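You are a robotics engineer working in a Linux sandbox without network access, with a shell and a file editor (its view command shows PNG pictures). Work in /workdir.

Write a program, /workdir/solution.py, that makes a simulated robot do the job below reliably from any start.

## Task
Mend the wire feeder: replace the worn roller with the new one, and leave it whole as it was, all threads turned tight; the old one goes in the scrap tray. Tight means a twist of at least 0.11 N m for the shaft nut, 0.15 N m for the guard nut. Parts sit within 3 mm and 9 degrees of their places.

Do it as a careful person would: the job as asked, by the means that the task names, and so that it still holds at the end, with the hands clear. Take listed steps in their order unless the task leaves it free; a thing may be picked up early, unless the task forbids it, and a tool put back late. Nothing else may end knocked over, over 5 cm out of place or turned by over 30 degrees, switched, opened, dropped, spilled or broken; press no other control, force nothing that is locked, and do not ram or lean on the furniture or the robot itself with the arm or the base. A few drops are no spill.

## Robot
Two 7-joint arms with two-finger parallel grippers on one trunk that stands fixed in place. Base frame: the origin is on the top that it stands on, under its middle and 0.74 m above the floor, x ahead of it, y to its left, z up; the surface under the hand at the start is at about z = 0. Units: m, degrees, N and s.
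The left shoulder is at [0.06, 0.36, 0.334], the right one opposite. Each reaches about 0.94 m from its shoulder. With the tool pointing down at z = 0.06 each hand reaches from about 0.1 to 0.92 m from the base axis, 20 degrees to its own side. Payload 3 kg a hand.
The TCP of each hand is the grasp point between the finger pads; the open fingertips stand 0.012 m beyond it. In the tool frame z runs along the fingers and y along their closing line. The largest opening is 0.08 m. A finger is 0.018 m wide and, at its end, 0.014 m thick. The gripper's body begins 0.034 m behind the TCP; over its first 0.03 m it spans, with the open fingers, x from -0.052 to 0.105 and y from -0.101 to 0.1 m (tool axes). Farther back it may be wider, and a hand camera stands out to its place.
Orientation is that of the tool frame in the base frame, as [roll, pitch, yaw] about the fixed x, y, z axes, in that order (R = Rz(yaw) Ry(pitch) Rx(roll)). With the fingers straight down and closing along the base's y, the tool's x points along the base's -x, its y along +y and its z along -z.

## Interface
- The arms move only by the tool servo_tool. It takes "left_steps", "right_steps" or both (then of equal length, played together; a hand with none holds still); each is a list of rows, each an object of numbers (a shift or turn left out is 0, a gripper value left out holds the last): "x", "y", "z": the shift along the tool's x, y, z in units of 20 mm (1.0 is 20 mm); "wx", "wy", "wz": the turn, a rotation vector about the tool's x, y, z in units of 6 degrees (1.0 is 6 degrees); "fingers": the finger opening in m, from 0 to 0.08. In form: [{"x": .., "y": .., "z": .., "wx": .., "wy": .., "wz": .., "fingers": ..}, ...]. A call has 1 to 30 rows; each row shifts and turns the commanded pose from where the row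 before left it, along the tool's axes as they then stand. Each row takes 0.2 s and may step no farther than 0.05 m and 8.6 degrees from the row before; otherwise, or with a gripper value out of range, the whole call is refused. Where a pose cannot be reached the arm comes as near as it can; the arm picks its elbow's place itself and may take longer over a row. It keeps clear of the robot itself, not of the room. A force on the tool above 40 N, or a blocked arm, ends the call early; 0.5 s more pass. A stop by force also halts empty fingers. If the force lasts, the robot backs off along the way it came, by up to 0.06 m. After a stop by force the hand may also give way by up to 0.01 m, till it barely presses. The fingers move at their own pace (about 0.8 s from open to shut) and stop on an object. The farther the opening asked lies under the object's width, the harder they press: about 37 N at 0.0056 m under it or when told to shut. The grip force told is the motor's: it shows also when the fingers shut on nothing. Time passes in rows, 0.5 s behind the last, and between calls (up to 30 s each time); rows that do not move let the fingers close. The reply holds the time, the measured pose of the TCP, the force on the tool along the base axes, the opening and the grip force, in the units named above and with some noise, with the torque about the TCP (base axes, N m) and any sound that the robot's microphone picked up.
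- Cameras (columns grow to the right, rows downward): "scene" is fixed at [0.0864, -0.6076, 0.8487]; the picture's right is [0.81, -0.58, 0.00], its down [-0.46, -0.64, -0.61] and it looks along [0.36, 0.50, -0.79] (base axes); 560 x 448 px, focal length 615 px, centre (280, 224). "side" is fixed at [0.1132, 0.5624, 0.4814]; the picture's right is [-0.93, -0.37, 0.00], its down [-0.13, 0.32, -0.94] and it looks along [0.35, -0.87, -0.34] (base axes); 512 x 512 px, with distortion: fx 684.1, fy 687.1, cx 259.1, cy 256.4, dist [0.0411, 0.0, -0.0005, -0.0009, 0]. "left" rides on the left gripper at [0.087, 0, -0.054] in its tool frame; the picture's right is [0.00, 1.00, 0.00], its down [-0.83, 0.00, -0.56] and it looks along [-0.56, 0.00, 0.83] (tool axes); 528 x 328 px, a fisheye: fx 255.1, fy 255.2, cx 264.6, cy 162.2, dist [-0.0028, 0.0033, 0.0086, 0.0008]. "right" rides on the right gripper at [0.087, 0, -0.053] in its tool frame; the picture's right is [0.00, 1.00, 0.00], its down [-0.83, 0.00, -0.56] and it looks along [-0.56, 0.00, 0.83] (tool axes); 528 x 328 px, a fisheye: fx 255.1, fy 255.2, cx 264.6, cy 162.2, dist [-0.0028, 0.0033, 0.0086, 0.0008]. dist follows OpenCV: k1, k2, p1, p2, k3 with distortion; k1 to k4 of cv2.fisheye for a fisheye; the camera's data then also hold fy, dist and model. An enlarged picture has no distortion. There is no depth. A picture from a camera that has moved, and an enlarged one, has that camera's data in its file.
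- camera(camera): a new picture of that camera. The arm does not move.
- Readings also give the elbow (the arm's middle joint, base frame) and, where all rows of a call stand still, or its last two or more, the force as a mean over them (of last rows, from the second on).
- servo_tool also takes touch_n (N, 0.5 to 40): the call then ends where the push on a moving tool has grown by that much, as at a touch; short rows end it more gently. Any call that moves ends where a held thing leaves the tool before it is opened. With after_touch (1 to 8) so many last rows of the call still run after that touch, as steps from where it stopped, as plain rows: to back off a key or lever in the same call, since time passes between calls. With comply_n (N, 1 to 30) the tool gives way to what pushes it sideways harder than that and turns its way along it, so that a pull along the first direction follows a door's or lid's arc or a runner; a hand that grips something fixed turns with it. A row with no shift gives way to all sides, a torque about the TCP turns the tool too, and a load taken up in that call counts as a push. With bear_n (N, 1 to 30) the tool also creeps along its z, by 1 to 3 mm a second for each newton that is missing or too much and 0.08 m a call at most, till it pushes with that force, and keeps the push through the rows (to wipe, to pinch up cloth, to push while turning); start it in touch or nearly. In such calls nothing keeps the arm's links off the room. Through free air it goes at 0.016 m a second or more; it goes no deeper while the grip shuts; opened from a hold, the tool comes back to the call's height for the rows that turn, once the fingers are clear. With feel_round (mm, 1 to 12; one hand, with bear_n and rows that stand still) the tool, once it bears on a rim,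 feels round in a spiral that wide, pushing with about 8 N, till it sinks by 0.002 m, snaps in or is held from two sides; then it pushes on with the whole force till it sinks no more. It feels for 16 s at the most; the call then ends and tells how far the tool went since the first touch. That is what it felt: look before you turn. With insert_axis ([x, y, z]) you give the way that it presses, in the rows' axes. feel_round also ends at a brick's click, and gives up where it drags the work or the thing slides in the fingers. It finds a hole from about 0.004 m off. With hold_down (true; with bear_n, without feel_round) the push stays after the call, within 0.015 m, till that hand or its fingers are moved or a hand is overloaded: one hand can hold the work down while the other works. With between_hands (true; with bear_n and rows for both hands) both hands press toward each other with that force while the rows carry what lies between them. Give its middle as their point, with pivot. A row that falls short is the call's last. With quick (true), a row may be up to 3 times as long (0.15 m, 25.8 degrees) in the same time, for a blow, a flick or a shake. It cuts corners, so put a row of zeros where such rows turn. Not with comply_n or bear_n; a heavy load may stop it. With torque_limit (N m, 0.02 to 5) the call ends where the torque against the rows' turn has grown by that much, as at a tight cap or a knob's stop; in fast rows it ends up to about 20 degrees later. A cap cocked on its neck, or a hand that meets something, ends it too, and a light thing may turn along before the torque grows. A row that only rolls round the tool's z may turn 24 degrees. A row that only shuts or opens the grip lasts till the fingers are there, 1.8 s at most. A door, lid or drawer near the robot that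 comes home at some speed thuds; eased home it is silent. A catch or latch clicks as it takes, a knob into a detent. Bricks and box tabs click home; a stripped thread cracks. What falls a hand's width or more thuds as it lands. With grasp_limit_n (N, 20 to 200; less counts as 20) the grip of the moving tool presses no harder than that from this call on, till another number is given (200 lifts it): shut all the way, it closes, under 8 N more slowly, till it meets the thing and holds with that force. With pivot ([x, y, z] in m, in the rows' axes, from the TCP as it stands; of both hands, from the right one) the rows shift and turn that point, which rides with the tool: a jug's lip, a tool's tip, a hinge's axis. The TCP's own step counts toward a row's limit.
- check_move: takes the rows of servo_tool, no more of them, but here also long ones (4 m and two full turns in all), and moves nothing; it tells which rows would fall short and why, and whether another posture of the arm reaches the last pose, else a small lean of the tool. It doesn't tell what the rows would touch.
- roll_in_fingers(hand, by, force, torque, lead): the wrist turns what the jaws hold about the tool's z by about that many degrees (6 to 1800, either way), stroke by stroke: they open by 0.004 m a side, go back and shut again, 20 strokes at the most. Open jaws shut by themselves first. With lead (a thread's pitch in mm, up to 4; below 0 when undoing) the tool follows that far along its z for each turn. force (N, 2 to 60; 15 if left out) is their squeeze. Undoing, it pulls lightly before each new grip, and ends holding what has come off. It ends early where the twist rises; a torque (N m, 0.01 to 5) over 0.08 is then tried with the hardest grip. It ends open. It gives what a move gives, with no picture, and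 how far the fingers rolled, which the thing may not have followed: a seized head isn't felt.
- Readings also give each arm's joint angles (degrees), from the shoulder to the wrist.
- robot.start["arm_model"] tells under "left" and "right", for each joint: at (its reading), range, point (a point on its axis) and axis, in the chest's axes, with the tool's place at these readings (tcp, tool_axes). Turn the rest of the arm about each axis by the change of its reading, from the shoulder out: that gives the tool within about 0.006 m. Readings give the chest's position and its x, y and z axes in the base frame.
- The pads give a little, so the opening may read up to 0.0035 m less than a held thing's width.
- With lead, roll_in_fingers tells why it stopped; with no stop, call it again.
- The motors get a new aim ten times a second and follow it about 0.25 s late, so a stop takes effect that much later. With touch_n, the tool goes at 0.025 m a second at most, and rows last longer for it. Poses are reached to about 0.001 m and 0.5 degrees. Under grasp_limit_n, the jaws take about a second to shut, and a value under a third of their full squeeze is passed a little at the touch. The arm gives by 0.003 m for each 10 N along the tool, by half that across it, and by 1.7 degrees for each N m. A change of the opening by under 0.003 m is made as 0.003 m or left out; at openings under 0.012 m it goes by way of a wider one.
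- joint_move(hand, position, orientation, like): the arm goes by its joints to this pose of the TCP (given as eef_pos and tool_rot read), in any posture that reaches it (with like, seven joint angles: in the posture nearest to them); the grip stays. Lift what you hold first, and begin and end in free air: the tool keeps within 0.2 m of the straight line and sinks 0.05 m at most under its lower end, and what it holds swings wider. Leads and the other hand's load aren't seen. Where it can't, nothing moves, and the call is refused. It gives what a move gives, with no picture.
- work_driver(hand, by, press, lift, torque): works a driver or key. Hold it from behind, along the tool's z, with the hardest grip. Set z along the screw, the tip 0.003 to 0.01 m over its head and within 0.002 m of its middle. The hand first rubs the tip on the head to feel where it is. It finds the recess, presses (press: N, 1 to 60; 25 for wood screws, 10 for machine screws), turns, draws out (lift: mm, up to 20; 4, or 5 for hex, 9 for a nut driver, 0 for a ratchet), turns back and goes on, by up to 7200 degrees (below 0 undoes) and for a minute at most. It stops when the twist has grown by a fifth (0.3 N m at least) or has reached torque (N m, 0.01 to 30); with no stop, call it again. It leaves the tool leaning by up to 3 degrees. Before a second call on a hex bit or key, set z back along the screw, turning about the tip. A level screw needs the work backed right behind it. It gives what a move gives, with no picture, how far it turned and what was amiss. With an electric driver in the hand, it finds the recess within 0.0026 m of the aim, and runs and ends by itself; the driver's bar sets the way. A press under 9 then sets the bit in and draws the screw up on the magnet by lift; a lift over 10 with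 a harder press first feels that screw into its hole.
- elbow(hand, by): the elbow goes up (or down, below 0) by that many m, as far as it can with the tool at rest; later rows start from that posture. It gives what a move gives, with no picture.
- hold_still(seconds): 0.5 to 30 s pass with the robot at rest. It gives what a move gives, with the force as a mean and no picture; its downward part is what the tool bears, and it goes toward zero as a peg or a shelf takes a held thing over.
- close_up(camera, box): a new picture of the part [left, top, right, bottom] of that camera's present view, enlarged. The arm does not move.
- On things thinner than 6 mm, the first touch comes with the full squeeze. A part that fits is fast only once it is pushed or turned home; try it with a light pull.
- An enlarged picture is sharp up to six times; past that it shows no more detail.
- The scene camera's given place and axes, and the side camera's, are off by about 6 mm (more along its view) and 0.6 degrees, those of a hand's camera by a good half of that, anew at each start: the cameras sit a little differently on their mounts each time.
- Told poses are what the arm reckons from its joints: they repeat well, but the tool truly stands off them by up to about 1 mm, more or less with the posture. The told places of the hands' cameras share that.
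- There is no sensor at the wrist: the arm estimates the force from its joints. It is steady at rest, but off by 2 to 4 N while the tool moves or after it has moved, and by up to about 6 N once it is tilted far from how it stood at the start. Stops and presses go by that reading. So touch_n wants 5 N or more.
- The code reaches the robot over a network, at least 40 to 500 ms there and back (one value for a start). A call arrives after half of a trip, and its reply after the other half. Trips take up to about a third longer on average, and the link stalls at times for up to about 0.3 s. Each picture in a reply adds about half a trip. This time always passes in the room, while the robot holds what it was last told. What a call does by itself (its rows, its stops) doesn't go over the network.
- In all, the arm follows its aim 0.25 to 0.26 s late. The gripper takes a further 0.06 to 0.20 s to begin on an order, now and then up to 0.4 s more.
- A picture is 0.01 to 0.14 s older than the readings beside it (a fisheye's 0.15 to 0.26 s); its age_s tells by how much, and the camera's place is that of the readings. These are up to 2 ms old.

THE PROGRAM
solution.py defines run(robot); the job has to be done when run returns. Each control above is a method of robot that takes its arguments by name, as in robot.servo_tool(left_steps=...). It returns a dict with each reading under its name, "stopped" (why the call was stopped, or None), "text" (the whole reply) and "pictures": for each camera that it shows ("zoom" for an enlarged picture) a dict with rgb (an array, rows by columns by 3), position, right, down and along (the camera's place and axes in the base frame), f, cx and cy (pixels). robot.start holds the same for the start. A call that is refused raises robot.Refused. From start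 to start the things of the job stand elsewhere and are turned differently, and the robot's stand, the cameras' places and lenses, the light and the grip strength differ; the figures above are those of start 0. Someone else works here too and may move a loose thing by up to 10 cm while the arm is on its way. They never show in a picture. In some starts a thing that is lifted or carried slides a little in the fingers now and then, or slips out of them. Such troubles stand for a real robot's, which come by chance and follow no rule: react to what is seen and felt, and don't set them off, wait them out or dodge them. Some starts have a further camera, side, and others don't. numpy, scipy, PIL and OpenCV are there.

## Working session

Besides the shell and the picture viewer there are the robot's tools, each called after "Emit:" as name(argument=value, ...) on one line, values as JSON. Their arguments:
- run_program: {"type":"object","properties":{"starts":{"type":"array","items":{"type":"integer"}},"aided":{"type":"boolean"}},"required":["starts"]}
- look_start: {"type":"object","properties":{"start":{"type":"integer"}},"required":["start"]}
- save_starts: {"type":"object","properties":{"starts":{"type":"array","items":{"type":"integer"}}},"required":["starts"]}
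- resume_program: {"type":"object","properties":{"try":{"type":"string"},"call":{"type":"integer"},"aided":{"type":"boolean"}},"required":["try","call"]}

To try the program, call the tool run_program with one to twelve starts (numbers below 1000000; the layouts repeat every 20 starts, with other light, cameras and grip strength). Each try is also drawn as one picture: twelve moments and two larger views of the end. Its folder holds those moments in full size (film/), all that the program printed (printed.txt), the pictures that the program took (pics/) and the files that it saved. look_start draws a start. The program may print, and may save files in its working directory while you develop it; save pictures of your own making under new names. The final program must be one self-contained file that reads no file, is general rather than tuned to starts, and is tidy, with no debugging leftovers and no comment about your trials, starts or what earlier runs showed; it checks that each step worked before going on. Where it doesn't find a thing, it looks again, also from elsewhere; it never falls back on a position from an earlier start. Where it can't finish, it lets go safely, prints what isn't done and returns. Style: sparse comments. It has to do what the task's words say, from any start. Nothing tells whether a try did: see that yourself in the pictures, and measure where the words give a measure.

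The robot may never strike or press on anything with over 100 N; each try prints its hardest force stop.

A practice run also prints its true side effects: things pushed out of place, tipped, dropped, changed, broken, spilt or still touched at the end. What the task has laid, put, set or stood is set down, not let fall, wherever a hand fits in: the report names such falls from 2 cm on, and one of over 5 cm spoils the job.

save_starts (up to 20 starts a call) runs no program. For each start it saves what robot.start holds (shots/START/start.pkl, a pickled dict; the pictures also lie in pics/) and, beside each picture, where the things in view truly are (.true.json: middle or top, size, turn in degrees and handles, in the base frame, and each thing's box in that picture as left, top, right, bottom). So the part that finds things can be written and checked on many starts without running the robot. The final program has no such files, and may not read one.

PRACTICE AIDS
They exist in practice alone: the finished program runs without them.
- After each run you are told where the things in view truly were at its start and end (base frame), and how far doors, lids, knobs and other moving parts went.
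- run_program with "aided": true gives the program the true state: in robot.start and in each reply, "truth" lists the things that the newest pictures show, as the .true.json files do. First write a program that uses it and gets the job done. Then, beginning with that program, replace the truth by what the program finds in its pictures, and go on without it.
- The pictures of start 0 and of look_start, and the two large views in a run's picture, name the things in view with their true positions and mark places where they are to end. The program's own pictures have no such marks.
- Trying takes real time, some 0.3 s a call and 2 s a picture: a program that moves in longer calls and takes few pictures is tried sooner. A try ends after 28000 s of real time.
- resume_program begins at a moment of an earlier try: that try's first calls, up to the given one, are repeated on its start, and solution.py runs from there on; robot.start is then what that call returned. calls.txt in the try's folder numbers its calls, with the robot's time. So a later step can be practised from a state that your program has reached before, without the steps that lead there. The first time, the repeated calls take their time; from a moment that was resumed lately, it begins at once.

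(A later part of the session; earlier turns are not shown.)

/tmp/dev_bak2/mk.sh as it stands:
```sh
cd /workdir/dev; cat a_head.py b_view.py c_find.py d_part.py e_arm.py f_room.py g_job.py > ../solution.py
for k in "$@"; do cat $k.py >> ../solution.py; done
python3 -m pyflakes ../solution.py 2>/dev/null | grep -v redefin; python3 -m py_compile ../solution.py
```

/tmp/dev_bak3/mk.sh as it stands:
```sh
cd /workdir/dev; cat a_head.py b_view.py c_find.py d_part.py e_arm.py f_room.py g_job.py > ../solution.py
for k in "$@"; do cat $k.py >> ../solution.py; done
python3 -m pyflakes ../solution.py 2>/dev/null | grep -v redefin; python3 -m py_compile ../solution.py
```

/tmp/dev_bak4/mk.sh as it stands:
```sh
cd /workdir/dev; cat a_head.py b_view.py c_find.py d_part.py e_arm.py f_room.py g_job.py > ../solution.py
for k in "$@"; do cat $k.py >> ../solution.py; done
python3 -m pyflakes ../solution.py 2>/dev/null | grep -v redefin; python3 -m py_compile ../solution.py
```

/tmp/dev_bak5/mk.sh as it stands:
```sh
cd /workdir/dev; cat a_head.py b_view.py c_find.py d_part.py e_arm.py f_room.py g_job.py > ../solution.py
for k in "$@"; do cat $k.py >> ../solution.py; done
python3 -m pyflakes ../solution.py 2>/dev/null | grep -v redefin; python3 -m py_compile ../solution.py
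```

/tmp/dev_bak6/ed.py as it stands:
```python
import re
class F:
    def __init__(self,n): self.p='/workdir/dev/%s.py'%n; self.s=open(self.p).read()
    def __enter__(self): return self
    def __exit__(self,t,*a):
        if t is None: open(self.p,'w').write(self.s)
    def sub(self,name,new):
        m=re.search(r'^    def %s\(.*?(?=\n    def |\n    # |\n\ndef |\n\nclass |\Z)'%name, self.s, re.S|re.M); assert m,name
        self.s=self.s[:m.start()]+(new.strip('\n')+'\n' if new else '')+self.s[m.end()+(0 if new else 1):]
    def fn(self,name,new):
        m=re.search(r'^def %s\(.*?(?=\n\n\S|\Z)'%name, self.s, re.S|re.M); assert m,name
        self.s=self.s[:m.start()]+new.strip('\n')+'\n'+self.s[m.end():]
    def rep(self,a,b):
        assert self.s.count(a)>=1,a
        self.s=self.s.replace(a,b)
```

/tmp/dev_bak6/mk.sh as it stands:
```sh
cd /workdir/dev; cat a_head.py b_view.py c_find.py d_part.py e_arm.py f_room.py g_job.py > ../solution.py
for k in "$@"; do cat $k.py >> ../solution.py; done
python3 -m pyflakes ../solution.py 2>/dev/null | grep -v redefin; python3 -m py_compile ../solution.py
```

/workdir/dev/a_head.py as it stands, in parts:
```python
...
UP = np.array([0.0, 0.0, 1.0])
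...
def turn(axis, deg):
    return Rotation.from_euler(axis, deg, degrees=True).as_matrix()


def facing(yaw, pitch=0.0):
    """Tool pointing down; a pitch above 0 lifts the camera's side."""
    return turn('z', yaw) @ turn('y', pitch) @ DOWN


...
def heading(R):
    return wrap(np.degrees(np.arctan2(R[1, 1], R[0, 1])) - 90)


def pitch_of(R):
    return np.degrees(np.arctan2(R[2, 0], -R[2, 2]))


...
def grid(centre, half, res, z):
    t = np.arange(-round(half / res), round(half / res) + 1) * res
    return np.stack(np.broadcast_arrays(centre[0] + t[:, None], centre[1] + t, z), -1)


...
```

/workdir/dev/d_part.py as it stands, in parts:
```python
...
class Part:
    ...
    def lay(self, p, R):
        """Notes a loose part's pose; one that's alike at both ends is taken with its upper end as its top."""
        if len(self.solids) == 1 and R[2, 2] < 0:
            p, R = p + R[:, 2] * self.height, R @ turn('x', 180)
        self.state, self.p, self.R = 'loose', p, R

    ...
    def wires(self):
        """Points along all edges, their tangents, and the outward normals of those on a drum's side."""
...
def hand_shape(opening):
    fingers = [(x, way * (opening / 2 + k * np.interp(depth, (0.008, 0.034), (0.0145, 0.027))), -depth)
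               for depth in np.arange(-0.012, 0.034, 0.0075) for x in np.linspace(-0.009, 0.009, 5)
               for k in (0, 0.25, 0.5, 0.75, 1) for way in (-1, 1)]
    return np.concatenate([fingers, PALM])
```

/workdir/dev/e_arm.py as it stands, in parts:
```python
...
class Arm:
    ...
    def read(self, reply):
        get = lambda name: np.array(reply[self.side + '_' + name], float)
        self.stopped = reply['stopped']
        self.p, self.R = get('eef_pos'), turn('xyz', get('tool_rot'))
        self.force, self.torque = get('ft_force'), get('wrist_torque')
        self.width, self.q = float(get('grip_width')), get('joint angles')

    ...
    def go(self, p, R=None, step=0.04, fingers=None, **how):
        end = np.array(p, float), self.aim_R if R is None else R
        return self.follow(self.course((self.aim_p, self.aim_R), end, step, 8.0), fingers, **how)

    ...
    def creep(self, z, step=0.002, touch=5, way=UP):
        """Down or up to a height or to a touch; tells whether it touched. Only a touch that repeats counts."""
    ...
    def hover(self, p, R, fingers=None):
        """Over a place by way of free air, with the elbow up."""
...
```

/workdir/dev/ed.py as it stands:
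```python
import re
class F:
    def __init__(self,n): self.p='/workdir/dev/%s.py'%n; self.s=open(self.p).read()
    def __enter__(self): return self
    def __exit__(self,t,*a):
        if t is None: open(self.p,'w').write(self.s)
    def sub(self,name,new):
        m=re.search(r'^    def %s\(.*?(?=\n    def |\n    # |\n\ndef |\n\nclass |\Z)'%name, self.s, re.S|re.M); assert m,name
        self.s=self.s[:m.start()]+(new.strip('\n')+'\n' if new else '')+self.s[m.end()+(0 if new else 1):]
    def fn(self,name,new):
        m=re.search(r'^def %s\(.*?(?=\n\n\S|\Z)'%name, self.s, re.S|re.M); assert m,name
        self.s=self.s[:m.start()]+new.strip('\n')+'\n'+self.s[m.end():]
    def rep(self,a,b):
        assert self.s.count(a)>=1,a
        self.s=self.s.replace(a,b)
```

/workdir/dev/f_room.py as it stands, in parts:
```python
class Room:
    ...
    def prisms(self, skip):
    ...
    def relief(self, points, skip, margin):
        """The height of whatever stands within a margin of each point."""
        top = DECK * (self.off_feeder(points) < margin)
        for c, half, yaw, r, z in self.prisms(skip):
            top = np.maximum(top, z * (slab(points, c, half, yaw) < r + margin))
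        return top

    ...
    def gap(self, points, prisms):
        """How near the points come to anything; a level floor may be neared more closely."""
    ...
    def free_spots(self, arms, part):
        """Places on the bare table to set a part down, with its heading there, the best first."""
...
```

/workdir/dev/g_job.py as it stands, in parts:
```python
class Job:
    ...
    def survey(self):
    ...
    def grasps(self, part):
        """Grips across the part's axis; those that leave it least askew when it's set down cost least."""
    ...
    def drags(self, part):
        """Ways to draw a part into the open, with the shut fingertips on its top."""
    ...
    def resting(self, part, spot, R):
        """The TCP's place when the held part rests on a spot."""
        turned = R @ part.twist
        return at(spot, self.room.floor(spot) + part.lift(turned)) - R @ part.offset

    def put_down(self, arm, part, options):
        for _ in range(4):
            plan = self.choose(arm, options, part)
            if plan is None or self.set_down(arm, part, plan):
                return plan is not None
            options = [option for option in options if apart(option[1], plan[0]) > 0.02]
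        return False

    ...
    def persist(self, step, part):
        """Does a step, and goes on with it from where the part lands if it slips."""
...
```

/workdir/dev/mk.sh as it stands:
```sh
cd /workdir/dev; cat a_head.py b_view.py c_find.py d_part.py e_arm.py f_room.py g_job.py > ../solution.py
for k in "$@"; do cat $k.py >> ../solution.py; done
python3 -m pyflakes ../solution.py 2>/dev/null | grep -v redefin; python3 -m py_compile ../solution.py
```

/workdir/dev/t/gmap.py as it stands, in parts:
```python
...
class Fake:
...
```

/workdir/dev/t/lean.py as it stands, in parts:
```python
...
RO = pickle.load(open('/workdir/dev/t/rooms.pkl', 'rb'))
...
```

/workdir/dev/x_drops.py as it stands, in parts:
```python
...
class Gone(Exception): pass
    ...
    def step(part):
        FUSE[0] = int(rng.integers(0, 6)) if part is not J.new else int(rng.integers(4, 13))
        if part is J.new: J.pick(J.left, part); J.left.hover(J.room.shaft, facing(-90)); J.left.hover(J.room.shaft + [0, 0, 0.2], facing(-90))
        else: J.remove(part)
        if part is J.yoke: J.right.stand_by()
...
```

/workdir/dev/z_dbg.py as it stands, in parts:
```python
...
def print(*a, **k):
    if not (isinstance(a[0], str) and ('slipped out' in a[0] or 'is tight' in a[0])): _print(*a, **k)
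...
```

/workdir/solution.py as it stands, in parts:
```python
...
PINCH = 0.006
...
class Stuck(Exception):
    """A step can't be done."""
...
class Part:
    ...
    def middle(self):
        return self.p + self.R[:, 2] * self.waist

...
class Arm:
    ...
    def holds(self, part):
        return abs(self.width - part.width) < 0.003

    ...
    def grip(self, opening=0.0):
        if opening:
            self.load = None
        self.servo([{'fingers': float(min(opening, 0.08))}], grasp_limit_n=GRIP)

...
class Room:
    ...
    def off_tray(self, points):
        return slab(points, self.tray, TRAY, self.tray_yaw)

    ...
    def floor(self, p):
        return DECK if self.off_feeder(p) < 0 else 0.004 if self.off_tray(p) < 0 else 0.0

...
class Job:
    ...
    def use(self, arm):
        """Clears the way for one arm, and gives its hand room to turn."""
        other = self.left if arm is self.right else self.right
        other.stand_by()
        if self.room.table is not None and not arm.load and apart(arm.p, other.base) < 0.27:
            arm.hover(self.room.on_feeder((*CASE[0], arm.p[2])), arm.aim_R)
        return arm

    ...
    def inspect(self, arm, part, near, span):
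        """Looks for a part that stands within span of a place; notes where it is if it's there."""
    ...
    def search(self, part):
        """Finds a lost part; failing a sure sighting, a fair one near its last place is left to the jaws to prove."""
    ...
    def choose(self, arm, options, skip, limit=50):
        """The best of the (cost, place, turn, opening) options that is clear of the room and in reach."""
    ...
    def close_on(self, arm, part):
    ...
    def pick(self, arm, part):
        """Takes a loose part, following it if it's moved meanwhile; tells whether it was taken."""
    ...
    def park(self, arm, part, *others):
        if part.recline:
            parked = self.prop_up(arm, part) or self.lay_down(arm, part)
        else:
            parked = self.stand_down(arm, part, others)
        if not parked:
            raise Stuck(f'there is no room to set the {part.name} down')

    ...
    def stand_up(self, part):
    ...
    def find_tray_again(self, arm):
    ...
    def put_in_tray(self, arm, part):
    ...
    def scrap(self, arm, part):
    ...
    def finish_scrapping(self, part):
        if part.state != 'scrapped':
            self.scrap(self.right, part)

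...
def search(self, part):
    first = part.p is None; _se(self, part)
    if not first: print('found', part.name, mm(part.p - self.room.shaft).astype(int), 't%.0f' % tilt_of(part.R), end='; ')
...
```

```bash
cd /workdir; cat > dev/t/c463.py <<'E'
import sys; sys.path.insert(0, '/workdir/dev/t')
from lean import *
j = Job(Fake()); r = j.room
for k in 'shaft yaw tray tray_yaw table unknown skyline'.split(): setattr(r, k, RO[3][k])
print(r.shaft, r.tray, r.tray_yaw)
gn, g, y, sn, c, w, n = j.parts
gn.lay(np.array([.2259,-.1064,0]), np.eye(3)); g.lay(np.array([.2258,-.0023,0]), np.eye(3)); y.lay(np.array([.2989,-.0882,0]), turn('z',180))
sn.lay(np.array([.1695,-.1384,0]), np.eye(3)); c.lay(np.array([.3148,.1496,0]), np.eye(3)); n.lay(np.array([.383,-.279,0]), np.eye(3))
ax = np.array([3,-7.4,0.1]); ax/=np.linalg.norm(ax); x=np.cross(UP,ax); x/=np.linalg.norm(x)
w.lay(np.array([.2838,-.1492,.0177]), np.c_[x,np.cross(ax,x),ax])
arm=j.left; arm.p = arm.aim_p = np.array([0.31, -0.168, 0.17]); arm.R = arm.aim_R = facing(-90)
pts = w.p + w.wires[0, ::3] @ w.R.T
print('under', (r.relief(pts, w, -0.001) > pts[:,2]+0.003).sum())
for way in range(0,360,15):
    out=[]
    for length in (0.015,0.03,0.06,0.09):
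        travel = turn('z', way)[:, 0] * length
        swept = pts + np.linspace(0.005 / length, 1, 12)[:, None, None] * travel
        out.append(int((r.relief(swept, w, -0.001) > swept[...,2]+0.003).sum()))
    print(way,out,end='; ')
print(len(j.drags(w)))
pr=r.prisms(w)
gs=sorted(((r.gap(p+hand_shape(o)@R.T,pr),heading(R),pitch_of(R),o) for _,p,R,o in j.grasps(w)),reverse=True)[:5]; print(gs)
G = grid((0.28, -0.14), 0.13, 0.0005, 0); h=r.relief(G,None,0)
cv2.imwrite('/workdir/m1.png', np.ascontiguousarray(cv2.applyColorMap(np.uint8(np.clip(np.sqrt(h / 0.12), 0, 1) * 255), cv2.COLORMAP_VIRIDIS)[::-1,::-1]))
E
python3 dev/t/c463.py
```

```text
[ 0.3679 -0.13    0.    ] [ 0.236 -0.212  0.   ] 24
under 0
0 [47, 292, 708, 918]; 15 [38, 277, 687, 900]; 30 [21, 224, 610, 847]; 45 [3, 142, 486, 756]; 60 [3, 53, 412, 654]; 75 [16, 67, 286, 498]; 90 [36, 76, 272, 337]; 105 [42, 77, 192, 150]; 120 [25, 46, 31, 31]; 135 [33, 17, 21, 72]; 150 [28, 15, 13, 51]; 165 [31, 34, 18, 11]; 180 [35, 44, 45, 33]; 195 [11, 42, 72, 61]; 210 [11, 38, 49, 46]; 225 [10, 36, 41, 49]; 240 [12, 32, 49, 47]; 255 [11, 23, 49, 47]; 270 [19, 14, 38, 44]; 285 [33, 21, 36, 41]; 300 [65, 104, 273, 202]; 315 [47, 159, 444, 427]; 330 [41, 234, 618, 805]; 345 [42, 281, 691, 904]; 0
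[(np.float64(-0.005782426074217098), np.float64(112.48213402703891), np.float64(24.828490583009028), 0.0444), (np.float64(-0.005782426074217098), np.float64(-67.51786597296112), np.float64(-24.828490583009028), 0.0444), (np.float64(-0.0068884329870621056), np.float64(112.48213402703891), np.float64(18.828490583009025), 0.0444), (np.float64(-0.0068884329870621056), np.float64(-67.51786597296112), np.float64(-18.828490583009028), 0.0444), (np.float64(-0.007220037698707556), np.float64(112.48213402703891), np.float64(24.828490583009028), 0.0514)]
```

View /workdir/m1.png

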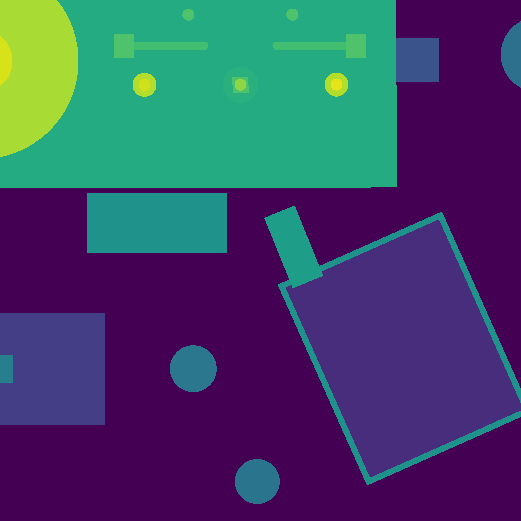

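```bash
cd /workdir; cp -r dev /tmp/dev_bak7; python3 - <<'E'
import sys; sys.path.insert(0,'/workdir/dev')
from ed import F
with F('d_part') as f:
    f.rep('''    def stands(self):
''','''    def by_faces(self):
        """Whether the jaws close along its axis."""
        return abs(self.twist[1, 2]) > 0.9

    def level(self):
        """The hand's pitch that brings the held part nearest to upright."""
        return 0.0 if self.by_faces() else pitch_of(self.twist.T)

    def stands(self):
''')
with F('e_arm') as f:
    f.rep("return abs(self.width - part.width) < 0.003", "return abs(self.width - (part.height if part.by_faces() else part.width)) < 0.003")
with F('g_job') as f:
    f.rep('''    def drags(self, part):
''','''    def face_grips(self, part):
        """Grips on both ends of a round part that lies on its side: enough to move it into the open."""
        axis, options = part.R[:, 2], []
        if part.plan or abs(axis[2]) > 0.2:
            return options
        for a, pitch, play, up in product((-90, 90), (0, 15, -15, 30, -30), (0.014, 0.007), (0, 0.4)):
            R = facing(np.degrees(np.arctan2(axis[1], axis[0])) + a, pitch)
            p = part.p + axis * part.height / 2 + UP * up * part.radius - PINCH * R[:, 2]
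            options.append((abs(pitch) / 12 + up - 100 * play, self.off_floor(p, R, part.height), R, part.height + play))
        return options

    def drags(self, part):
''')
    f.rep('''                p = part.middle() - PINCH * R[:, 2]
                p[2] += np.clip(self.room.floor(p) + 0.0017 - (p + hand_shape(part.width) @ R.T)[:, 2].min(), 0, 0.011)
''','''                p = self.off_floor(part.middle() - PINCH * R[:, 2], R, part.width)
''')
    f.rep('''    def grasps(self, part):
''','''    def off_floor(self, p, R, width):
        """A grip's place, raised a little where the fingertips would scrape."""
        return p + UP * np.clip(self.room.floor(p) + 0.0017 - (p + hand_shape(width) @ R.T)[:, 2].min(), 0, 0.011)

    def grasps(self, part):
''')
    f.sub('close_on','''    def close_on(self, arm, part):
        arm.grip()
        part.twist = arm.R.T @ part.R
        if not arm.holds(part):
            return False
        centre = part.p + part.R[:, 2] * (part.height / 2 if part.by_faces() else part.waist)
        p, R = part.p + arm.R[:, 1] * ((arm.p - centre) @ arm.R[:, 1]), part.R
        if len(part.solids) == 1 and R[:, 2] @ arm.R[:, 2] > 0:
            p, R = p + R[:, 2] * part.height, R @ turn('x', 180)
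        part.offset, part.twist = arm.R.T @ (p - arm.p), arm.R.T @ R
        part.state, arm.load = 'held', part
        return True
''')
    f.rep("plan = self.choose(self.use(arm), self.grasps(part), part)\n", "plan = self.choose(self.use(arm), self.grasps(part), part) or self.choose(arm, self.face_grips(part), part)\n")
    f.rep("best, spots = pitch_of(part.twist.T), self.room", "best, spots = part.level(), self.room")
    f.rep("level, bearing = pitch_of(part.twist.T), arm.bearing", "level, bearing = part.level(), arm.bearing")
    f.sub('scrap','''    def scrap(self, arm, part):
        """Tells whether this arm got the part into the tray; if not, it's left for the other one."""
        with suppress(OutOfReach):
            for _ in range(8):
                if part.state == 'held' or self.pick(arm, part):
                    placed = self.put_in_tray(arm, part)
                    if placed and part.stands() and not self.inspect(arm, part, part.p, 0.012):
                        self.search(part)
                    self.find_tray_again(arm)
                    if placed and self.room.off_tray(part.p) < -0.012:
                        part.state = 'scrapped'
                        return True
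        if arm.load:
            self.park(arm, part, self.left, self.right)
        return False
''')
    f.rep('''            try:
                self.scrap(arm, part)
            except OutOfReach:
                if arm.load:
                    self.park(arm, part, self.right)
''','''            self.scrap(arm, part)
''')
    f.rep('''                if part is not self.yoke:
                    self.stand_up(part)
                return step(part)
''','''                if part is not self.yoke:
                    with suppress(OutOfReach):
                        self.stand_up(part)
                return step(part)
''')
    f.sub('finish_scrapping','''    def finish_scrapping(self, part):
        if not (part.state == 'scrapped' or self.scrap(self.right, part) or self.scrap(self.left, part)):
            raise Stuck(f'the {part.name} could not be put in the tray')
''')
E
bash dev/mk.sh; grep -n "pitch_of(part.twist\|holds(" solution.py; cat >> dev/t/c463.py <<'E'
print(sorted(round(r.gap(p+hand_shape(o)@R.T,pr),4) for _,p,R,o in j.face_grips(w))[::-1][:12])
pl=j.choose(arm,j.face_grips(w),w); print(pl and (pl[0],heading(pl[1]),pitch_of(pl[1]),pl[2]))
E
python3 dev/t/c463.py | tail -2
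```

```text
638:        if part and not self.holds(part):
644:    def holds(self, part):
1247:        if not arm.holds(part):
[np.float64(0.0041), np.float64(0.004), np.float64(0.0028), np.float64(0.0028), np.float64(0.0027), np.float64(0.0027), np.float64(0.002), np.float64(0.002), np.float64(0.0019), np.float64(0.0019), np.float64(0.0019), np.float64(0.0008)]
(array([ 0.28680541, -0.15661333,  0.02380018]), np.float64(22.06789956241022), np.float64(0.0), np.float64(0.03))
```

```bash
cd /workdir; cat > dev/x_face.py <<'E'


# ---- development: lay round parts on their sides and force the face grip once
FORCE = {}
_grasps, _fg = Job.grasps, Job.face_grips
def grasps(self, part):
    if FORCE.get(part.name) and _fg(self, part): return []
    return _grasps(self, part)
Job.grasps = grasps
_co = Job.close_on
def close_on(self, arm, part):
    ok = _co(self, arm, part)
    if ok and part.by_faces(): FORCE[part.name] = False; print('face', part.name, 'w%.1f' % (arm.width * 1e3), end='; ')
    return ok
Job.close_on = close_on
def topple(self, part):
    arm = self.use(self.left)
    opts = [o for o in _grasps(self, part) if 40 < pitch_of(o[2]) < 50]
    p, R, op = self.choose(arm, opts, part)
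    arm.hover(p, R, fingers=op); arm.go(p + UP * 0.04, R); arm.creep(p[2], step=0.004, touch=8)
    if not self.close_on(arm, part): raise Stuck('topple')
    options = [(rank, self.resting(part, spot, facing(a, -38)), facing(a, -38), part.width + 0.012) for rank, (spot, _) in enumerate(self.room.free_spots({arm}, part)) for a in range(0, 360, 30)]
    self.put_down(arm, part, options); FORCE[part.name] = True
def work(self):
    self.survey()
    for part in (self.new, self.parts[0]):
        if part is not self.new: self.persist(self.remove, part)
        try: topple(self, part)
        except Slipped: pass
        self.persist(lambda p: None, part)
        print('=>', part.name, part.stands(), end='; ')
    self.persist(self.fit, self.parts[0])
_work = work
E
bash dev/mk.sh z_dbg x_face
```

```text
(no output)
```

Emit:
run_program(starts=[463,464,470], aided=true)

```text
start 463: the program ran to its end; ended at 60 s after 34 calls; force stops 0; side effects: none; picture: runs/064_start463/film.png
truly, at the start (base frame, m): new roller middle [0.383, -0.279, 0.008], turned -130.0 degrees; shaft collar middle [0.368, -0.13, 0.069], turned -90.0 degrees; pressure yoke middle [0.395, -0.13, 0.06], turned -90.0 degrees; roller guard middle [0.368, -0.13, 0.106], turned -90.0 degrees; shaft nut middle [0.368, -0.13, 0.082], turned -90.0 degrees; guard nut middle [0.368, -0.178, 0.109], turned -90.0 degrees; worn roller middle [0.368, -0.13, 0.057], turned -90.0 degrees; scrap top [0.235, -0.213, 0.004], turned 22.0 degrees; feeder leaflet middle [0.628, -0.114, 0.133], turned -91.0 degrees; scrap tray middle [0.235, -0.213, 0.015], turned 22.0 degrees; spool nut middle [0.38, 0.0, 0.098], turned -90.0 degrees; wire spool middle [0.38, 0.0, 0.068],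 turned -90.0 degrees
truly, at the end (base frame, m): new roller middle [0.383, -0.279, 0.008], turned -130.0 degrees; shaft collar middle [0.368, -0.13, 0.069], turned -90.0 degrees; pressure yoke middle [0.395, -0.13, 0.06], turned -90.0 degrees; roller guard middle [0.368, -0.13, 0.106], turned -90.0 degrees; shaft nut middle [0.368, -0.13, 0.082], turned -90.0 degrees; guard nut middle [0.368, -0.178, 0.109], turned -90.0 degrees; worn roller middle [0.368, -0.13, 0.057], turned -90.0 degrees; scrap top [0.235, -0.213, 0.004], turned 22.0 degrees; scrap tray middle [0.235, -0.213, 0.015], turned 22.0 degrees; feeder leaflet middle [0.628, -0.114, 0.133], turned -91.0 degrees; spool nut middle [0.38, 0.0, 0.098], turned -90.0 degrees; wire spool middle [0.38, 0.0, 0.068], turned -90.0 degrees
CRASH TypeError('cannot unpack non-iterable NoneType object')

start 464: the program ran to its end; ended at 46 s after 31 calls; force stops 0; side effects: none; picture: runs/064_start464/film.png
truly, at the start (base frame, m): new roller middle [0.468, -0.202, 0.008], turned -10.0 degrees; shaft collar middle [0.368, -0.13, 0.069], turned -90.0 degrees; pressure yoke middle [0.395, -0.13, 0.06], turned -90.0 degrees; roller guard middle [0.368, -0.13, 0.106], turned -90.0 degrees; shaft nut middle [0.368, -0.13, 0.082], turned -90.0 degrees; guard nut middle [0.368, -0.178, 0.109], turned -90.0 degrees; worn roller middle [0.368, -0.13, 0.057], turned -90.0 degrees; scrap top [0.43, -0.354, 0.004], turned -73.0 degrees; spool nut middle [0.38, 0.0, 0.098], turned -90.0 degrees; wire spool middle [0.38, 0.0, 0.068], turned -90.0 degrees; feeder leaflet middle [0.639, -0.111, 0.133], turned -91.0 degrees; centre disc middle [0.475, 0.27, 0.014], turned 90.0 degrees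; scrap tray middle [0.43, -0.354, 0.015], turned -73.0 degrees; petal holder middle [0.475, 0.355, 0.019], turned -90.0 degrees
truly, at the end (base frame, m): new roller middle [0.468, -0.202, 0.008], turned -10.0 degrees; shaft collar middle [0.368, -0.13, 0.069], turned -90.0 degrees; pressure yoke middle [0.395, -0.13, 0.06], turned -90.0 degrees; roller guard middle [0.368, -0.13, 0.106], turned -90.0 degrees; shaft nut middle [0.368, -0.13, 0.082], turned -90.0 degrees; guard nut middle [0.368, -0.178, 0.109], turned -90.0 degrees; worn roller middle [0.368, -0.13, 0.057], turned -90.0 degrees; scrap top [0.43, -0.354, 0.004], turned -73.0 degrees; spool nut middle [0.38, 0.0, 0.098], turned -90.0 degrees; scrap tray middle [0.43, -0.354, 0.015], turned -73.0 degrees; wire spool middle [0.38, 0.0, 0.068], turned -90.0 degrees; feeder leaflet middle [0.639, -0.111, 0.133], turned -91.0 degrees
CRASH TypeError('cannot unpack non-iterable NoneType object')

start 470: the program ran to its end; ended at 50 s after 31 calls; force stops 0; side effects: none; picture: runs/064_start470/film.png
truly, at the start (base frame, m): new roller middle [0.38, -0.301, 0.008], turned 132.0 degrees; shaft collar middle [0.368, -0.13, 0.069], turned -90.0 degrees; pressure yoke middle [0.395, -0.13, 0.06], turned -90.0 degrees; roller guard middle [0.368, -0.13, 0.106], turned -90.0 degrees; shaft nut middle [0.368, -0.13, 0.082], turned -90.0 degrees; guard nut middle [0.368, -0.178, 0.109], turned -90.0 degrees; worn roller middle [0.368, -0.13, 0.057], turned -90.0 degrees; scrap top [0.258, -0.31, 0.004], turned -4.0 degrees; feeder leaflet middle [0.585, -0.07, 0.133], turned -78.0 degrees; spool nut middle [0.38, 0.0, 0.098], turned -90.0 degrees; wire spool middle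 [0.38, 0.0, 0.068], turned -90.0 degrees; centre disc middle [0.475, 0.27, 0.014], turned 90.0 degrees
truly, at the end (base frame, m): new roller middle [0.38, -0.301, 0.008], turned 132.0 degrees; shaft collar middle [0.368, -0.13, 0.069], turned -90.0 degrees; pressure yoke middle [0.395, -0.13, 0.06], turned -90.0 degrees; roller guard middle [0.368, -0.13, 0.106], turned -90.0 degrees; shaft nut middle [0.368, -0.13, 0.082], turned -90.0 degrees; guard nut middle [0.368, -0.178, 0.109], turned -90.0 degrees; worn roller middle [0.368, -0.13, 0.057], turned -90.0 degrees; scrap top [0.258, -0.31, 0.004], turned -4.0 degrees; scrap tray middle [0.258, -0.31, 0.015], turned -4.0 degrees; feeder leaflet middle [0.585, -0.07, 0.133], turned -78.0 degrees; spool nut middle [0.38, 0.0, 0.098], turned -90.0 degrees; wire spool middle [0.38, 0.0, 0.068], turned -90.0 degrees
CRASH TypeError('cannot unpack non-iterable NoneType object')
```

```bash
cd /workdir; python3 - <<'E'
s=open('dev/x_face.py').read()
a=s.index('def topple'); b=s.index('def work')
s=s[:a]+'''def topple(self, part):
    arm = self.use(self.left)
    for _ in range(3):
        opts = [(o[0] * 0.01 + pitch_of(o[2]), *o[1:]) for o in _grasps(self, part) if abs(o[2][2, 1]) < 0.1]
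        if not part.stands(): return
        p, R, op = self.choose(arm, opts, part)
        arm.hover(p, R, fingers=op); arm.go(p + UP * 0.04, R); arm.creep(p[2], step=0.004, touch=8)
        if not self.close_on(arm, part): raise Stuck('topple')
        spots = self.room.free_spots({arm}, part); FORCE[part.name] = True
        options = [(rank + (70 - k), self.resting(part, spot, facing(a, k)), facing(a, k), part.width + 0.012) for k in (64, 58, 52, 46) for rank, (spot, _) in enumerate(spots) for a in range(0, 360, 30)]
        self.put_down(arm, part, options)
'''+s[b:]
open('dev/x_face.py','w').write(s)
E
bash dev/mk.sh z_dbg x_face
```

```text
(no output)
```

Emit:
run_program(starts=[463,470], aided=true)

```text
start 463: the program ran to its end; ended at 464 s after 254 calls; force stops 0; side effects: none; picture: runs/065_start463/film.png
truly, at the start (base frame, m): new roller middle [0.383, -0.279, 0.008], turned -130.0 degrees; shaft collar middle [0.368, -0.13, 0.069], turned -90.0 degrees; pressure yoke middle [0.395, -0.13, 0.06], turned -90.0 degrees; roller guard middle [0.368, -0.13, 0.106], turned -90.0 degrees; shaft nut middle [0.368, -0.13, 0.082], turned -90.0 degrees; guard nut middle [0.368, -0.178, 0.109], turned -90.0 degrees; worn roller middle [0.368, -0.13, 0.057], turned -90.0 degrees; scrap top [0.235, -0.213, 0.004], turned 22.0 degrees; feeder leaflet middle [0.628, -0.114, 0.133], turned -91.0 degrees; scrap tray middle [0.235, -0.213, 0.015], turned 22.0 degrees; spool nut middle [0.38, 0.0, 0.098], turned -90.0 degrees; wire spool middle [0.38, 0.0, 0.068], turned -90.0 degrees
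truly, at the end (base frame, m): new roller middle [0.357, -0.256, 0.008], turned -163.0 degrees; shaft collar middle [0.368, -0.13, 0.069], turned -90.0 degrees; pressure yoke middle [0.395, -0.13, 0.06], turned -90.0 degrees; roller guard middle [0.368, -0.13, 0.106], turned -90.0 degrees; shaft nut middle [0.368, -0.13, 0.082], turned -90.0 degrees; guard nut middle [0.368, -0.178, 0.108], turned -136.0 degrees; worn roller middle [0.368, -0.13, 0.057], turned -90.0 degrees; scrap top [0.235, -0.213, 0.004], turned 22.0 degrees; spoon leaf middle [0.395, 0.332, 0.034], turned -90.0 degrees; spoon leaf middle [0.325, 0.332, 0.034], turned -90.0 degrees; petal holder middle [0.475, 0.355, 0.019], turned -90.0 degrees; stem sleeve middle [0.265, 0.37, 0.028], turned 90.0 degrees; stem sleeve middle [0.265, 0.315, 0.028], turned 90.0 degrees; stem parts board middle [0.375, 0.315, 0.011], turned -90.0 degrees; centre disc middle [0.475, 0.27, 0.014], turned 90.0 degrees; stem sleeve middle [0.265, 0.26, 0.028], turned 90.0 degrees
slip new roller z150; found new roller [ -11 -125    0] t0; => new roller True; found guard nut [-138  112    6] t57; => guard nut True; The feeder is mended.

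start 470: the program ran to its end; ended at 814 s after 462 calls; force stops 0; side effects: none; picture: runs/065_start470/film.png
truly, at the start (base frame, m): new roller middle [0.38, -0.301, 0.008], turned 132.0 degrees; shaft collar middle [0.368, -0.13, 0.069], turned -90.0 degrees; pressure yoke middle [0.395, -0.13, 0.06], turned -90.0 degrees; roller guard middle [0.368, -0.13, 0.106], turned -90.0 degrees; shaft nut middle [0.368, -0.13, 0.082], turned -90.0 degrees; guard nut middle [0.368, -0.178, 0.109], turned -90.0 degrees; worn roller middle [0.368, -0.13, 0.057], turned -90.0 degrees; scrap top [0.258, -0.31, 0.004], turned -4.0 degrees; feeder leaflet middle [0.585, -0.07, 0.133], turned -78.0 degrees; spool nut middle [0.38, 0.0, 0.098], turned -90.0 degrees; wire spool middle [0.38, 0.0, 0.068], turned -90.0 degrees; centre disc middle [0.475, 0.27, 0.014], turned 90.0 degrees
truly, at the end (base frame, m): new roller middle [0.228, -0.076, 0.008], turned -127.0 degrees; shaft collar middle [0.368, -0.13, 0.069], turned -90.0 degrees; pressure yoke middle [0.395, -0.13, 0.06], turned -90.0 degrees; roller guard middle [0.368, -0.13, 0.106], turned -90.0 degrees; shaft nut middle [0.368, -0.13, 0.082], turned -90.0 degrees; guard nut middle [0.368, -0.178, 0.108], turned 86.0 degrees; worn roller middle [0.368, -0.13, 0.057], turned -90.0 degrees; scrap top [0.258, -0.31, 0.004], turned -4.0 degrees; spoon leaf middle [0.395, 0.332, 0.034], turned -90.0 degrees; spoon leaf middle [0.325, 0.332, 0.034], turned -90.0 degrees; petal holder middle [0.475, 0.355, 0.019], turned -90.0 degrees; stem sleeve middle [0.265, 0.37, 0.028], turned 90.0 degrees; stem sleeve middle [0.265, 0.315, 0.028], turned 90.0 degrees; stem parts board middle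 [0.375, 0.315, 0.011], turned -90.0 degrees; centre disc middle [0.475, 0.27, 0.014], turned 90.0 degrees; stem sleeve middle [0.265, 0.26, 0.028], turned 90.0 degrees
found new roller [-135   -7    0] t0; found new roller [-145   54   16] t89; face new roller w16.0; found new roller [-142    0   16] t90; found new roller [-142    0   16] t88; found new roller [-139   54    0] t0; => new roller True; found guard nut [-151  179   12] t92; face guard nut w19.0; found guard nut [-141  -23   12] t94; found guard nut [-193    0    0] t0; => guard nut True; The feeder is mended.
```

```bash
cd /workdir; grep -E "choose|set_down|fit_pose|close_on|> (pick|park)" runs/065_start470/log.txt | cut -c1-230 | sed -n 1,45p
```

```text
  48.9    fit_pose 3 views 0.88 [ 379.6 -301.3    7. ] t1 true [ 380 -301    8] y132.0 t0
  48.9  choose L [1560] new roller -> ([ 377.8 -301.7   18.7] y16/p-18 0.0514)
  70.2  close_on L new roller -> True | tcp [ 378.2 -301.6   17.9] F [-0.9  0.3  1.8] w 0.035 q3 -21 | est [ 379.6 -301.2    0. ] -44 t0 held true [ 380 -301    8] y128.0 t1
  70.2  choose L [384] new roller -> ([ 218.3 -116.6   26.2] y120/p46 0.0494)
 117.5     fit_pose 3 views 0.81 [ 232.4 -137.4    7.5] t2 true [ 232 -137    8] y-127.0 t0
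 117.5  set_down L new roller ([ 218.3 -116.6   26.2] y120/p46 0.0494) -> True | tcp [ 261.5 -150.   169.5] F [-1.5  1.1 -0.1] w 0.0799 q3 14 | est [ 232.4 -137.6    0. ] 77 t0 loose true [ 232 -137    8] y-127.0 t0
 117.5  choose L [1560] new roller -> ([ 231.2 -135.5   18.5] y-61/p-24 0.0514)
 136.2  close_on L new roller -> True | tcp [ 231.4 -135.9   18.9] F [0.5 1.1 1. ] w 0.035 q3 -14 | est [ 232.4 -137.6    0. ] 77 t0 held true [ 233 -137    8] y-128.0 t0
 136.2  choose L [384] new roller -> ([217.5 -67.2  26.1] y120/p46 0.0494)
 180.8     fit_pose 3 views 0.77 [218.5 -68.4  16.8] t89 true [219 -69  18] y30.0 t90
 180.8  set_down L new roller ([217.5 -67.2  26.1] y120/p46 0.0494) -> True | tcp [ 259.9 -101.   169.5] F [-2.3  1.3  1.7] w 0.0799 q3 16 | est [222.6 -75.3  16.7] 121 t89 loose true [219 -69  18] y30.0 t90
 180.8  > pick L new roller #114
 180.8   choose L [0] new roller -> None
 180.8   choose L [40] new roller -> ([218.5 -68.4  22.8] y-149/p0 0.0300)
 196.3   close_on L new roller -> True | tcp [218.2 -69.5  22.5] F [-1.2  1.8  0.7] w 0.016 q3 7 | est [222.6 -75.3  16.7] 121 t89 held true [219 -69  18] y31.0 t90
 196.3  > park L new roller #119
 196.3   choose L [192] new roller -> ([ 221.2 -123.5   24.7] y-150/p0 0.0494)
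 225.6      fit_pose 3 views 0.80 [ 221.8 -123.8   16.6] t90 true [ 222 -124   18] y30.0 t90
 225.6   set_down L new roller ([ 221.2 -123.5   24.7] y-150/p0 0.0494) -> True | tcp [ 260.5 -151.8  169.9] F [0.8 1.4 0.3] w 0.0799 q3 26 | est [ 225.8 -130.8   16.6] 119 t90 loose true [ 222 -124   18] y30.0 t90
 225.6  > pick L new roller #139
 225.6   choose L [440] new roller -> ([ 217.6 -116.4   24. ] y-60/p-36 0.0514)
 288.6     fit_pose 3 views 0.73 [ 221.6 -123.6   17.1] t88 true [ 222 -124   18] y30.0 t90
 288.6  > pick L new roller #172
 288.6   choose L [432] new roller -> ([ 217.5 -117.5   22.8] y-59/p-22 0.0514)
 305.1   close_on L new roller -> True | tcp [ 218.2 -118.5   22.7] F [0.  0.1 1. ] w 0.035 q3 -46 | est [ 225.8 -130.4   16.9] 122 t88 held true [ 222 -124   18] y33.0 t89
 305.1  > park L new roller #177
 305.1   choose L [192] new roller -> ([225.6 -73.4  21.1] y120/p48 0.0494)
 351.6      fit_pose 3 views 0.81 [228.  -75.6   7.8] t4 true [228 -76   8] y-127.0 t0
 351.6   set_down L new roller ([225.6 -73.4  21.1] y120/p48 0.0494) -> True | tcp [262.2 -95.  170.3] F [-1.3  1.1 -0.1] w 0.0799 q3 2 | est [228.1 -75.9   0. ] -24 t0 loose true [228 -76   8] y-127.0 t0
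 364.7    close_on L guard nut -> True | tcp [ 367.7 -178.2  119.6] F [1.3 1.1 0.6] w 0.0241 q3 2 | est [ 367.8 -178.    99. ] -0 t0 held true [ 368 -178  109] y-90.0 t0
 374.6    close_on L guard nut -> True | tcp [ 367.7 -178.3  119.7] F [0.7 0.  0.9] w 0.0241 q3 3 | est [ 367.8 -178.    99.7] -0 t0 held true [ 368 -178  109] y150.0 t0
 384.0    close_on L guard nut -> True | tcp [ 367.8 -178.5  120.5] F [-1.7  2.4  0.2] w 0.0241 q3 4 | est [ 367.8 -178.   100.3] -0 t0 held true [ 368 -178  110] y29.0 t0
 393.7    close_on L guard nut -> True | tcp [ 368.  -178.3  121. ] F [-1.   1.6  1.4] w 0.0241 q3 4 | est [ 367.8 -178.   101. ] -0 t0 held true [ 368 -178  110] y-91.0 t0
 403.4    close_on L guard nut -> True | tcp [ 367.9 -178.3  122.2] F [-0.4  0.8 -0.1] w 0.0241 q3 5 | est [ 367.8 -178.   101.7] -0 t0 held true [ 368 -178  111] y148.0 t0
 412.8    close_on L guard nut -> True | tcp [ 367.9 -178.3  123. ] F [1.2 1.5 0.1] w 0.0241 q3 7 | est [ 367.8 -178.   102.3] -0 t0 held true [ 368 -178  112] y28.0 t0
 422.5    close_on L guard nut -> True | tcp [ 367.8 -178.3  124. ] F [-0.5  1.5  0.7] w 0.0241 q3 8 | est [ 367.8 -178.   103. ] -0 t0 held true [ 368 -178  112] y-92.0 t0
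 432.3    close_on L guard nut -> True | tcp [ 367.7 -177.9  124.2] F [-0.4  1.8  0.3] w 0.0241 q3 9 | est [ 367.8 -178.   103.7] -0 t0 held true [ 368 -178  113] y148.0 t0
 441.8    close_on L guard nut -> True | tcp [ 367.8 -178.4  124.5] F [0.8 1.3 0.4] w 0.0241 q3 10 | est [ 367.8 -178.   104.3] -0 t0 held true [ 368 -178  114] y27.0 t0
 451.6    close_on L guard nut -> True | tcp [ 367.6 -178.   125.2] F [-1.7 -0.6 -1. ] w 0.0241 q3 11 | est [ 367.8 -178.   105. ] -0 t0 held true [ 368 -178  114] y-93.0 t0
 457.1   > park L guard nut #255
 457.1    choose L [192] guard nut -> ([ 226.1 -154.    20.2] y15/p0 0.0355)
 471.9    set_down L guard nut ([ 226.1 -154.    20.2] y15/p0 0.0355) -> True | tcp [ 227.6 -153.4  170. ] F [0.2 0.1 0.2] w 0.0354 q3 -34 | est [ 226.3 -154.2    0. ] -120 t0 loose true [ 227 -154   10] y148.0 t0
 478.9  choose L [1560] guard nut -> ([ 225.3 -151.9   19.3] y-66/p-24 0.0375)
 488.1  close_on L guard nut -> True | tcp [ 224.9 -151.6   20. ] F [-1.5 -0.2  1.1] w 0.0238 q3 -24 | est [ 226.3 -154.2    0. ] -120 t0 held true [ 227 -154   10] y147.0 t0
 488.1  choose L [384] guard nut -> ([208.6  37.8  17.3] y-120/p52 0.0355)
```

```bash
cd /workdir; grep -B4 -A2 "SLIP" runs/065_start463/log.txt | cut -c1-230; echo; echo "slips without the robot's own stop text:"; for f in runs/0[456]*/log.txt; do grep -B2 "SLIP" $f | awk -v f=$f '/left the tool|INJECT/{ok=1} /SLIP/{ if(!ok) print f, $0; ok=0}'; done | cut -c1-150 | tail -30; echo; cat runs/0[456]*/log.txt | grep "close_on.*True" | python3 -c "
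import sys,re,collections
W=collections.defaultdict(list)
for l in sys.stdin:
    m=re.search(r'close_on . (.*?) -> True.* w ([\d.]+)',l); W[m.group(1)].append(float(m.group(2)))
for k,v in W.items(): v.sort(); print(k,len(v),v[:5],v[len(v)//2],v[-3:])
"; cat runs/0[456]*/log.txt | grep "close_on.*False" | cut -c1-200 | tail -20
```

```text
  77.1  creep 0.0185 -> False | tcp [ 382.2 -280.8   19.1] F [ 1.  -1.   1.4] w 0.051 q3 -39
  79.0  close_on L new roller -> True | tcp [ 382.1 -280.9   19.3] F [ 1.  -1.1  1.3] w 0.0366 q3 -39 | est [ 384.  -278.9    0. ] 163 t0 held true [ 384 -279    8] y-129.0 t0
  79.0  choose L [384] new roller -> ([216.6 -81.8  24.2] y120/p58 0.0494)
  84.1       #45 servo_tool STOP stopped in row 7 (left hand): the held thing left the tool; the commanded pose is now the measured one
  85.5    SLIP new roller [ 355.4 -251.7  150.4]
  85.5  > search new roller #46
  85.5   > locate new roller [ 355.4 -251.7  150.4] 0.0343 #46

slips without the robot's own stop text:
runs/047_start312/log.txt  811.0     SLIP collar [ 317.9 -129.9   73.2]
runs/054_start413/log.txt  449.8      SLIP shaft nut [ 226.8 -196.8   18.4]

guard nut 2224 [0.019, 0.0234, 0.0234, 0.0234, 0.0234] 0.0239 [0.0243, 0.0243, 0.0244]
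guard 239 [0.0131, 0.0131, 0.0131, 0.0131, 0.0131] 0.0133 [0.0135, 0.0135, 0.0136]
yoke 294 [0.069, 0.0691, 0.0691, 0.0691, 0.0691] 0.0694 [0.0698, 0.0699, 0.07]
shaft nut 2306 [0.0224, 0.0224, 0.0224, 0.0224, 0.0224] 0.0228 [0.0234, 0.0234, 0.0234]
collar 256 [0.0146, 0.0146, 0.0146, 0.0147, 0.0147] 0.0151 [0.0161, 0.0161, 0.0162]
worn roller 145 [0.0348, 0.0349, 0.0349, 0.035, 0.035] 0.0374 [0.0377, 0.0377, 0.0377]
new roller 217 [0.016, 0.0347, 0.0347, 0.0348, 0.0348] 0.0374 [0.0377, 0.0377, 0.0377]
 711.1    close_on L shaft nut -> False | tcp [210.4 -42.8  18.9] F [ 0.5 -1.   2.2] w 0.0 | est [210.4 -42.5   0. ] 0 t0 loose true [ 174 -111    9] y-93.0 t0
 843.0    close_on L guard nut -> False | tcp [ 177.6 -132.    20. ] F [-1.6  0.8  0.4] w 0.0 | est [ 178.  -132.1    0. ] 0 t0 loose true [197 -52  10] y180.0 t0
 868.9    close_on L yoke -> False | tcp [ 222.3 -218.8   35.4] F [-0.4  2.2  0.5] w 0.0 | est [ 222.8 -219.     0. ] -0 t0 loose true [ 240 -185   10] y82.0 t58
 419.8   close_on L collar -> False | tcp [ 203.7 -111.9   18.2] F [-0.2  0.4  0.9] w 0.0 q3 -35 | est [ 197.5 -113.1    8.2] 179 t89 loose true [124 -66   8] y-80.0 t90
 225.3   close_on L guard -> False | tcp [247.8 -62.3  32.7] F [ 1.3 -0.8  0.2] w 0.0 q3 2 | est [246.3 -62.2  11.7] 5 t9 loose true [259  28  11] y-89.0 t0
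```

```bash
cd /workdir; python3 - <<'E'
import sys; sys.path.insert(0,'/workdir/dev')
from ed import F
with F('e_arm') as f:
    f.rep("else part.width)) < 0.003", "else part.width)) < 0.0035")
E
bash dev/mk.sh; wc -l solution.py; tail -20 solution.py; awk 'length>125' solution.py
```

```text
1694 solution.py
        arm.stand_by()

    def undone(self):
        steps = [f'fit the {part.name}' for part in self.going_on if part not in self.fitted]
        return steps + ['put the worn roller in the tray'] * (self.worn.state != 'scrapped')


def run(robot):
    job = Job(robot)
    try:
        job.work()
    except (Stuck, robot.Refused) as trouble:
        print(f'Stopped: {trouble}. Not done: {", ".join(job.undone())}.')
        for arm in sorted((job.left, job.right), key=lambda arm: arm.p[2]):
            with suppress(robot.Refused):
                job.let_go(arm)
    else:
        job.left.stand_by()
        job.right.stand_by()
        print('The feeder is mended.')
```

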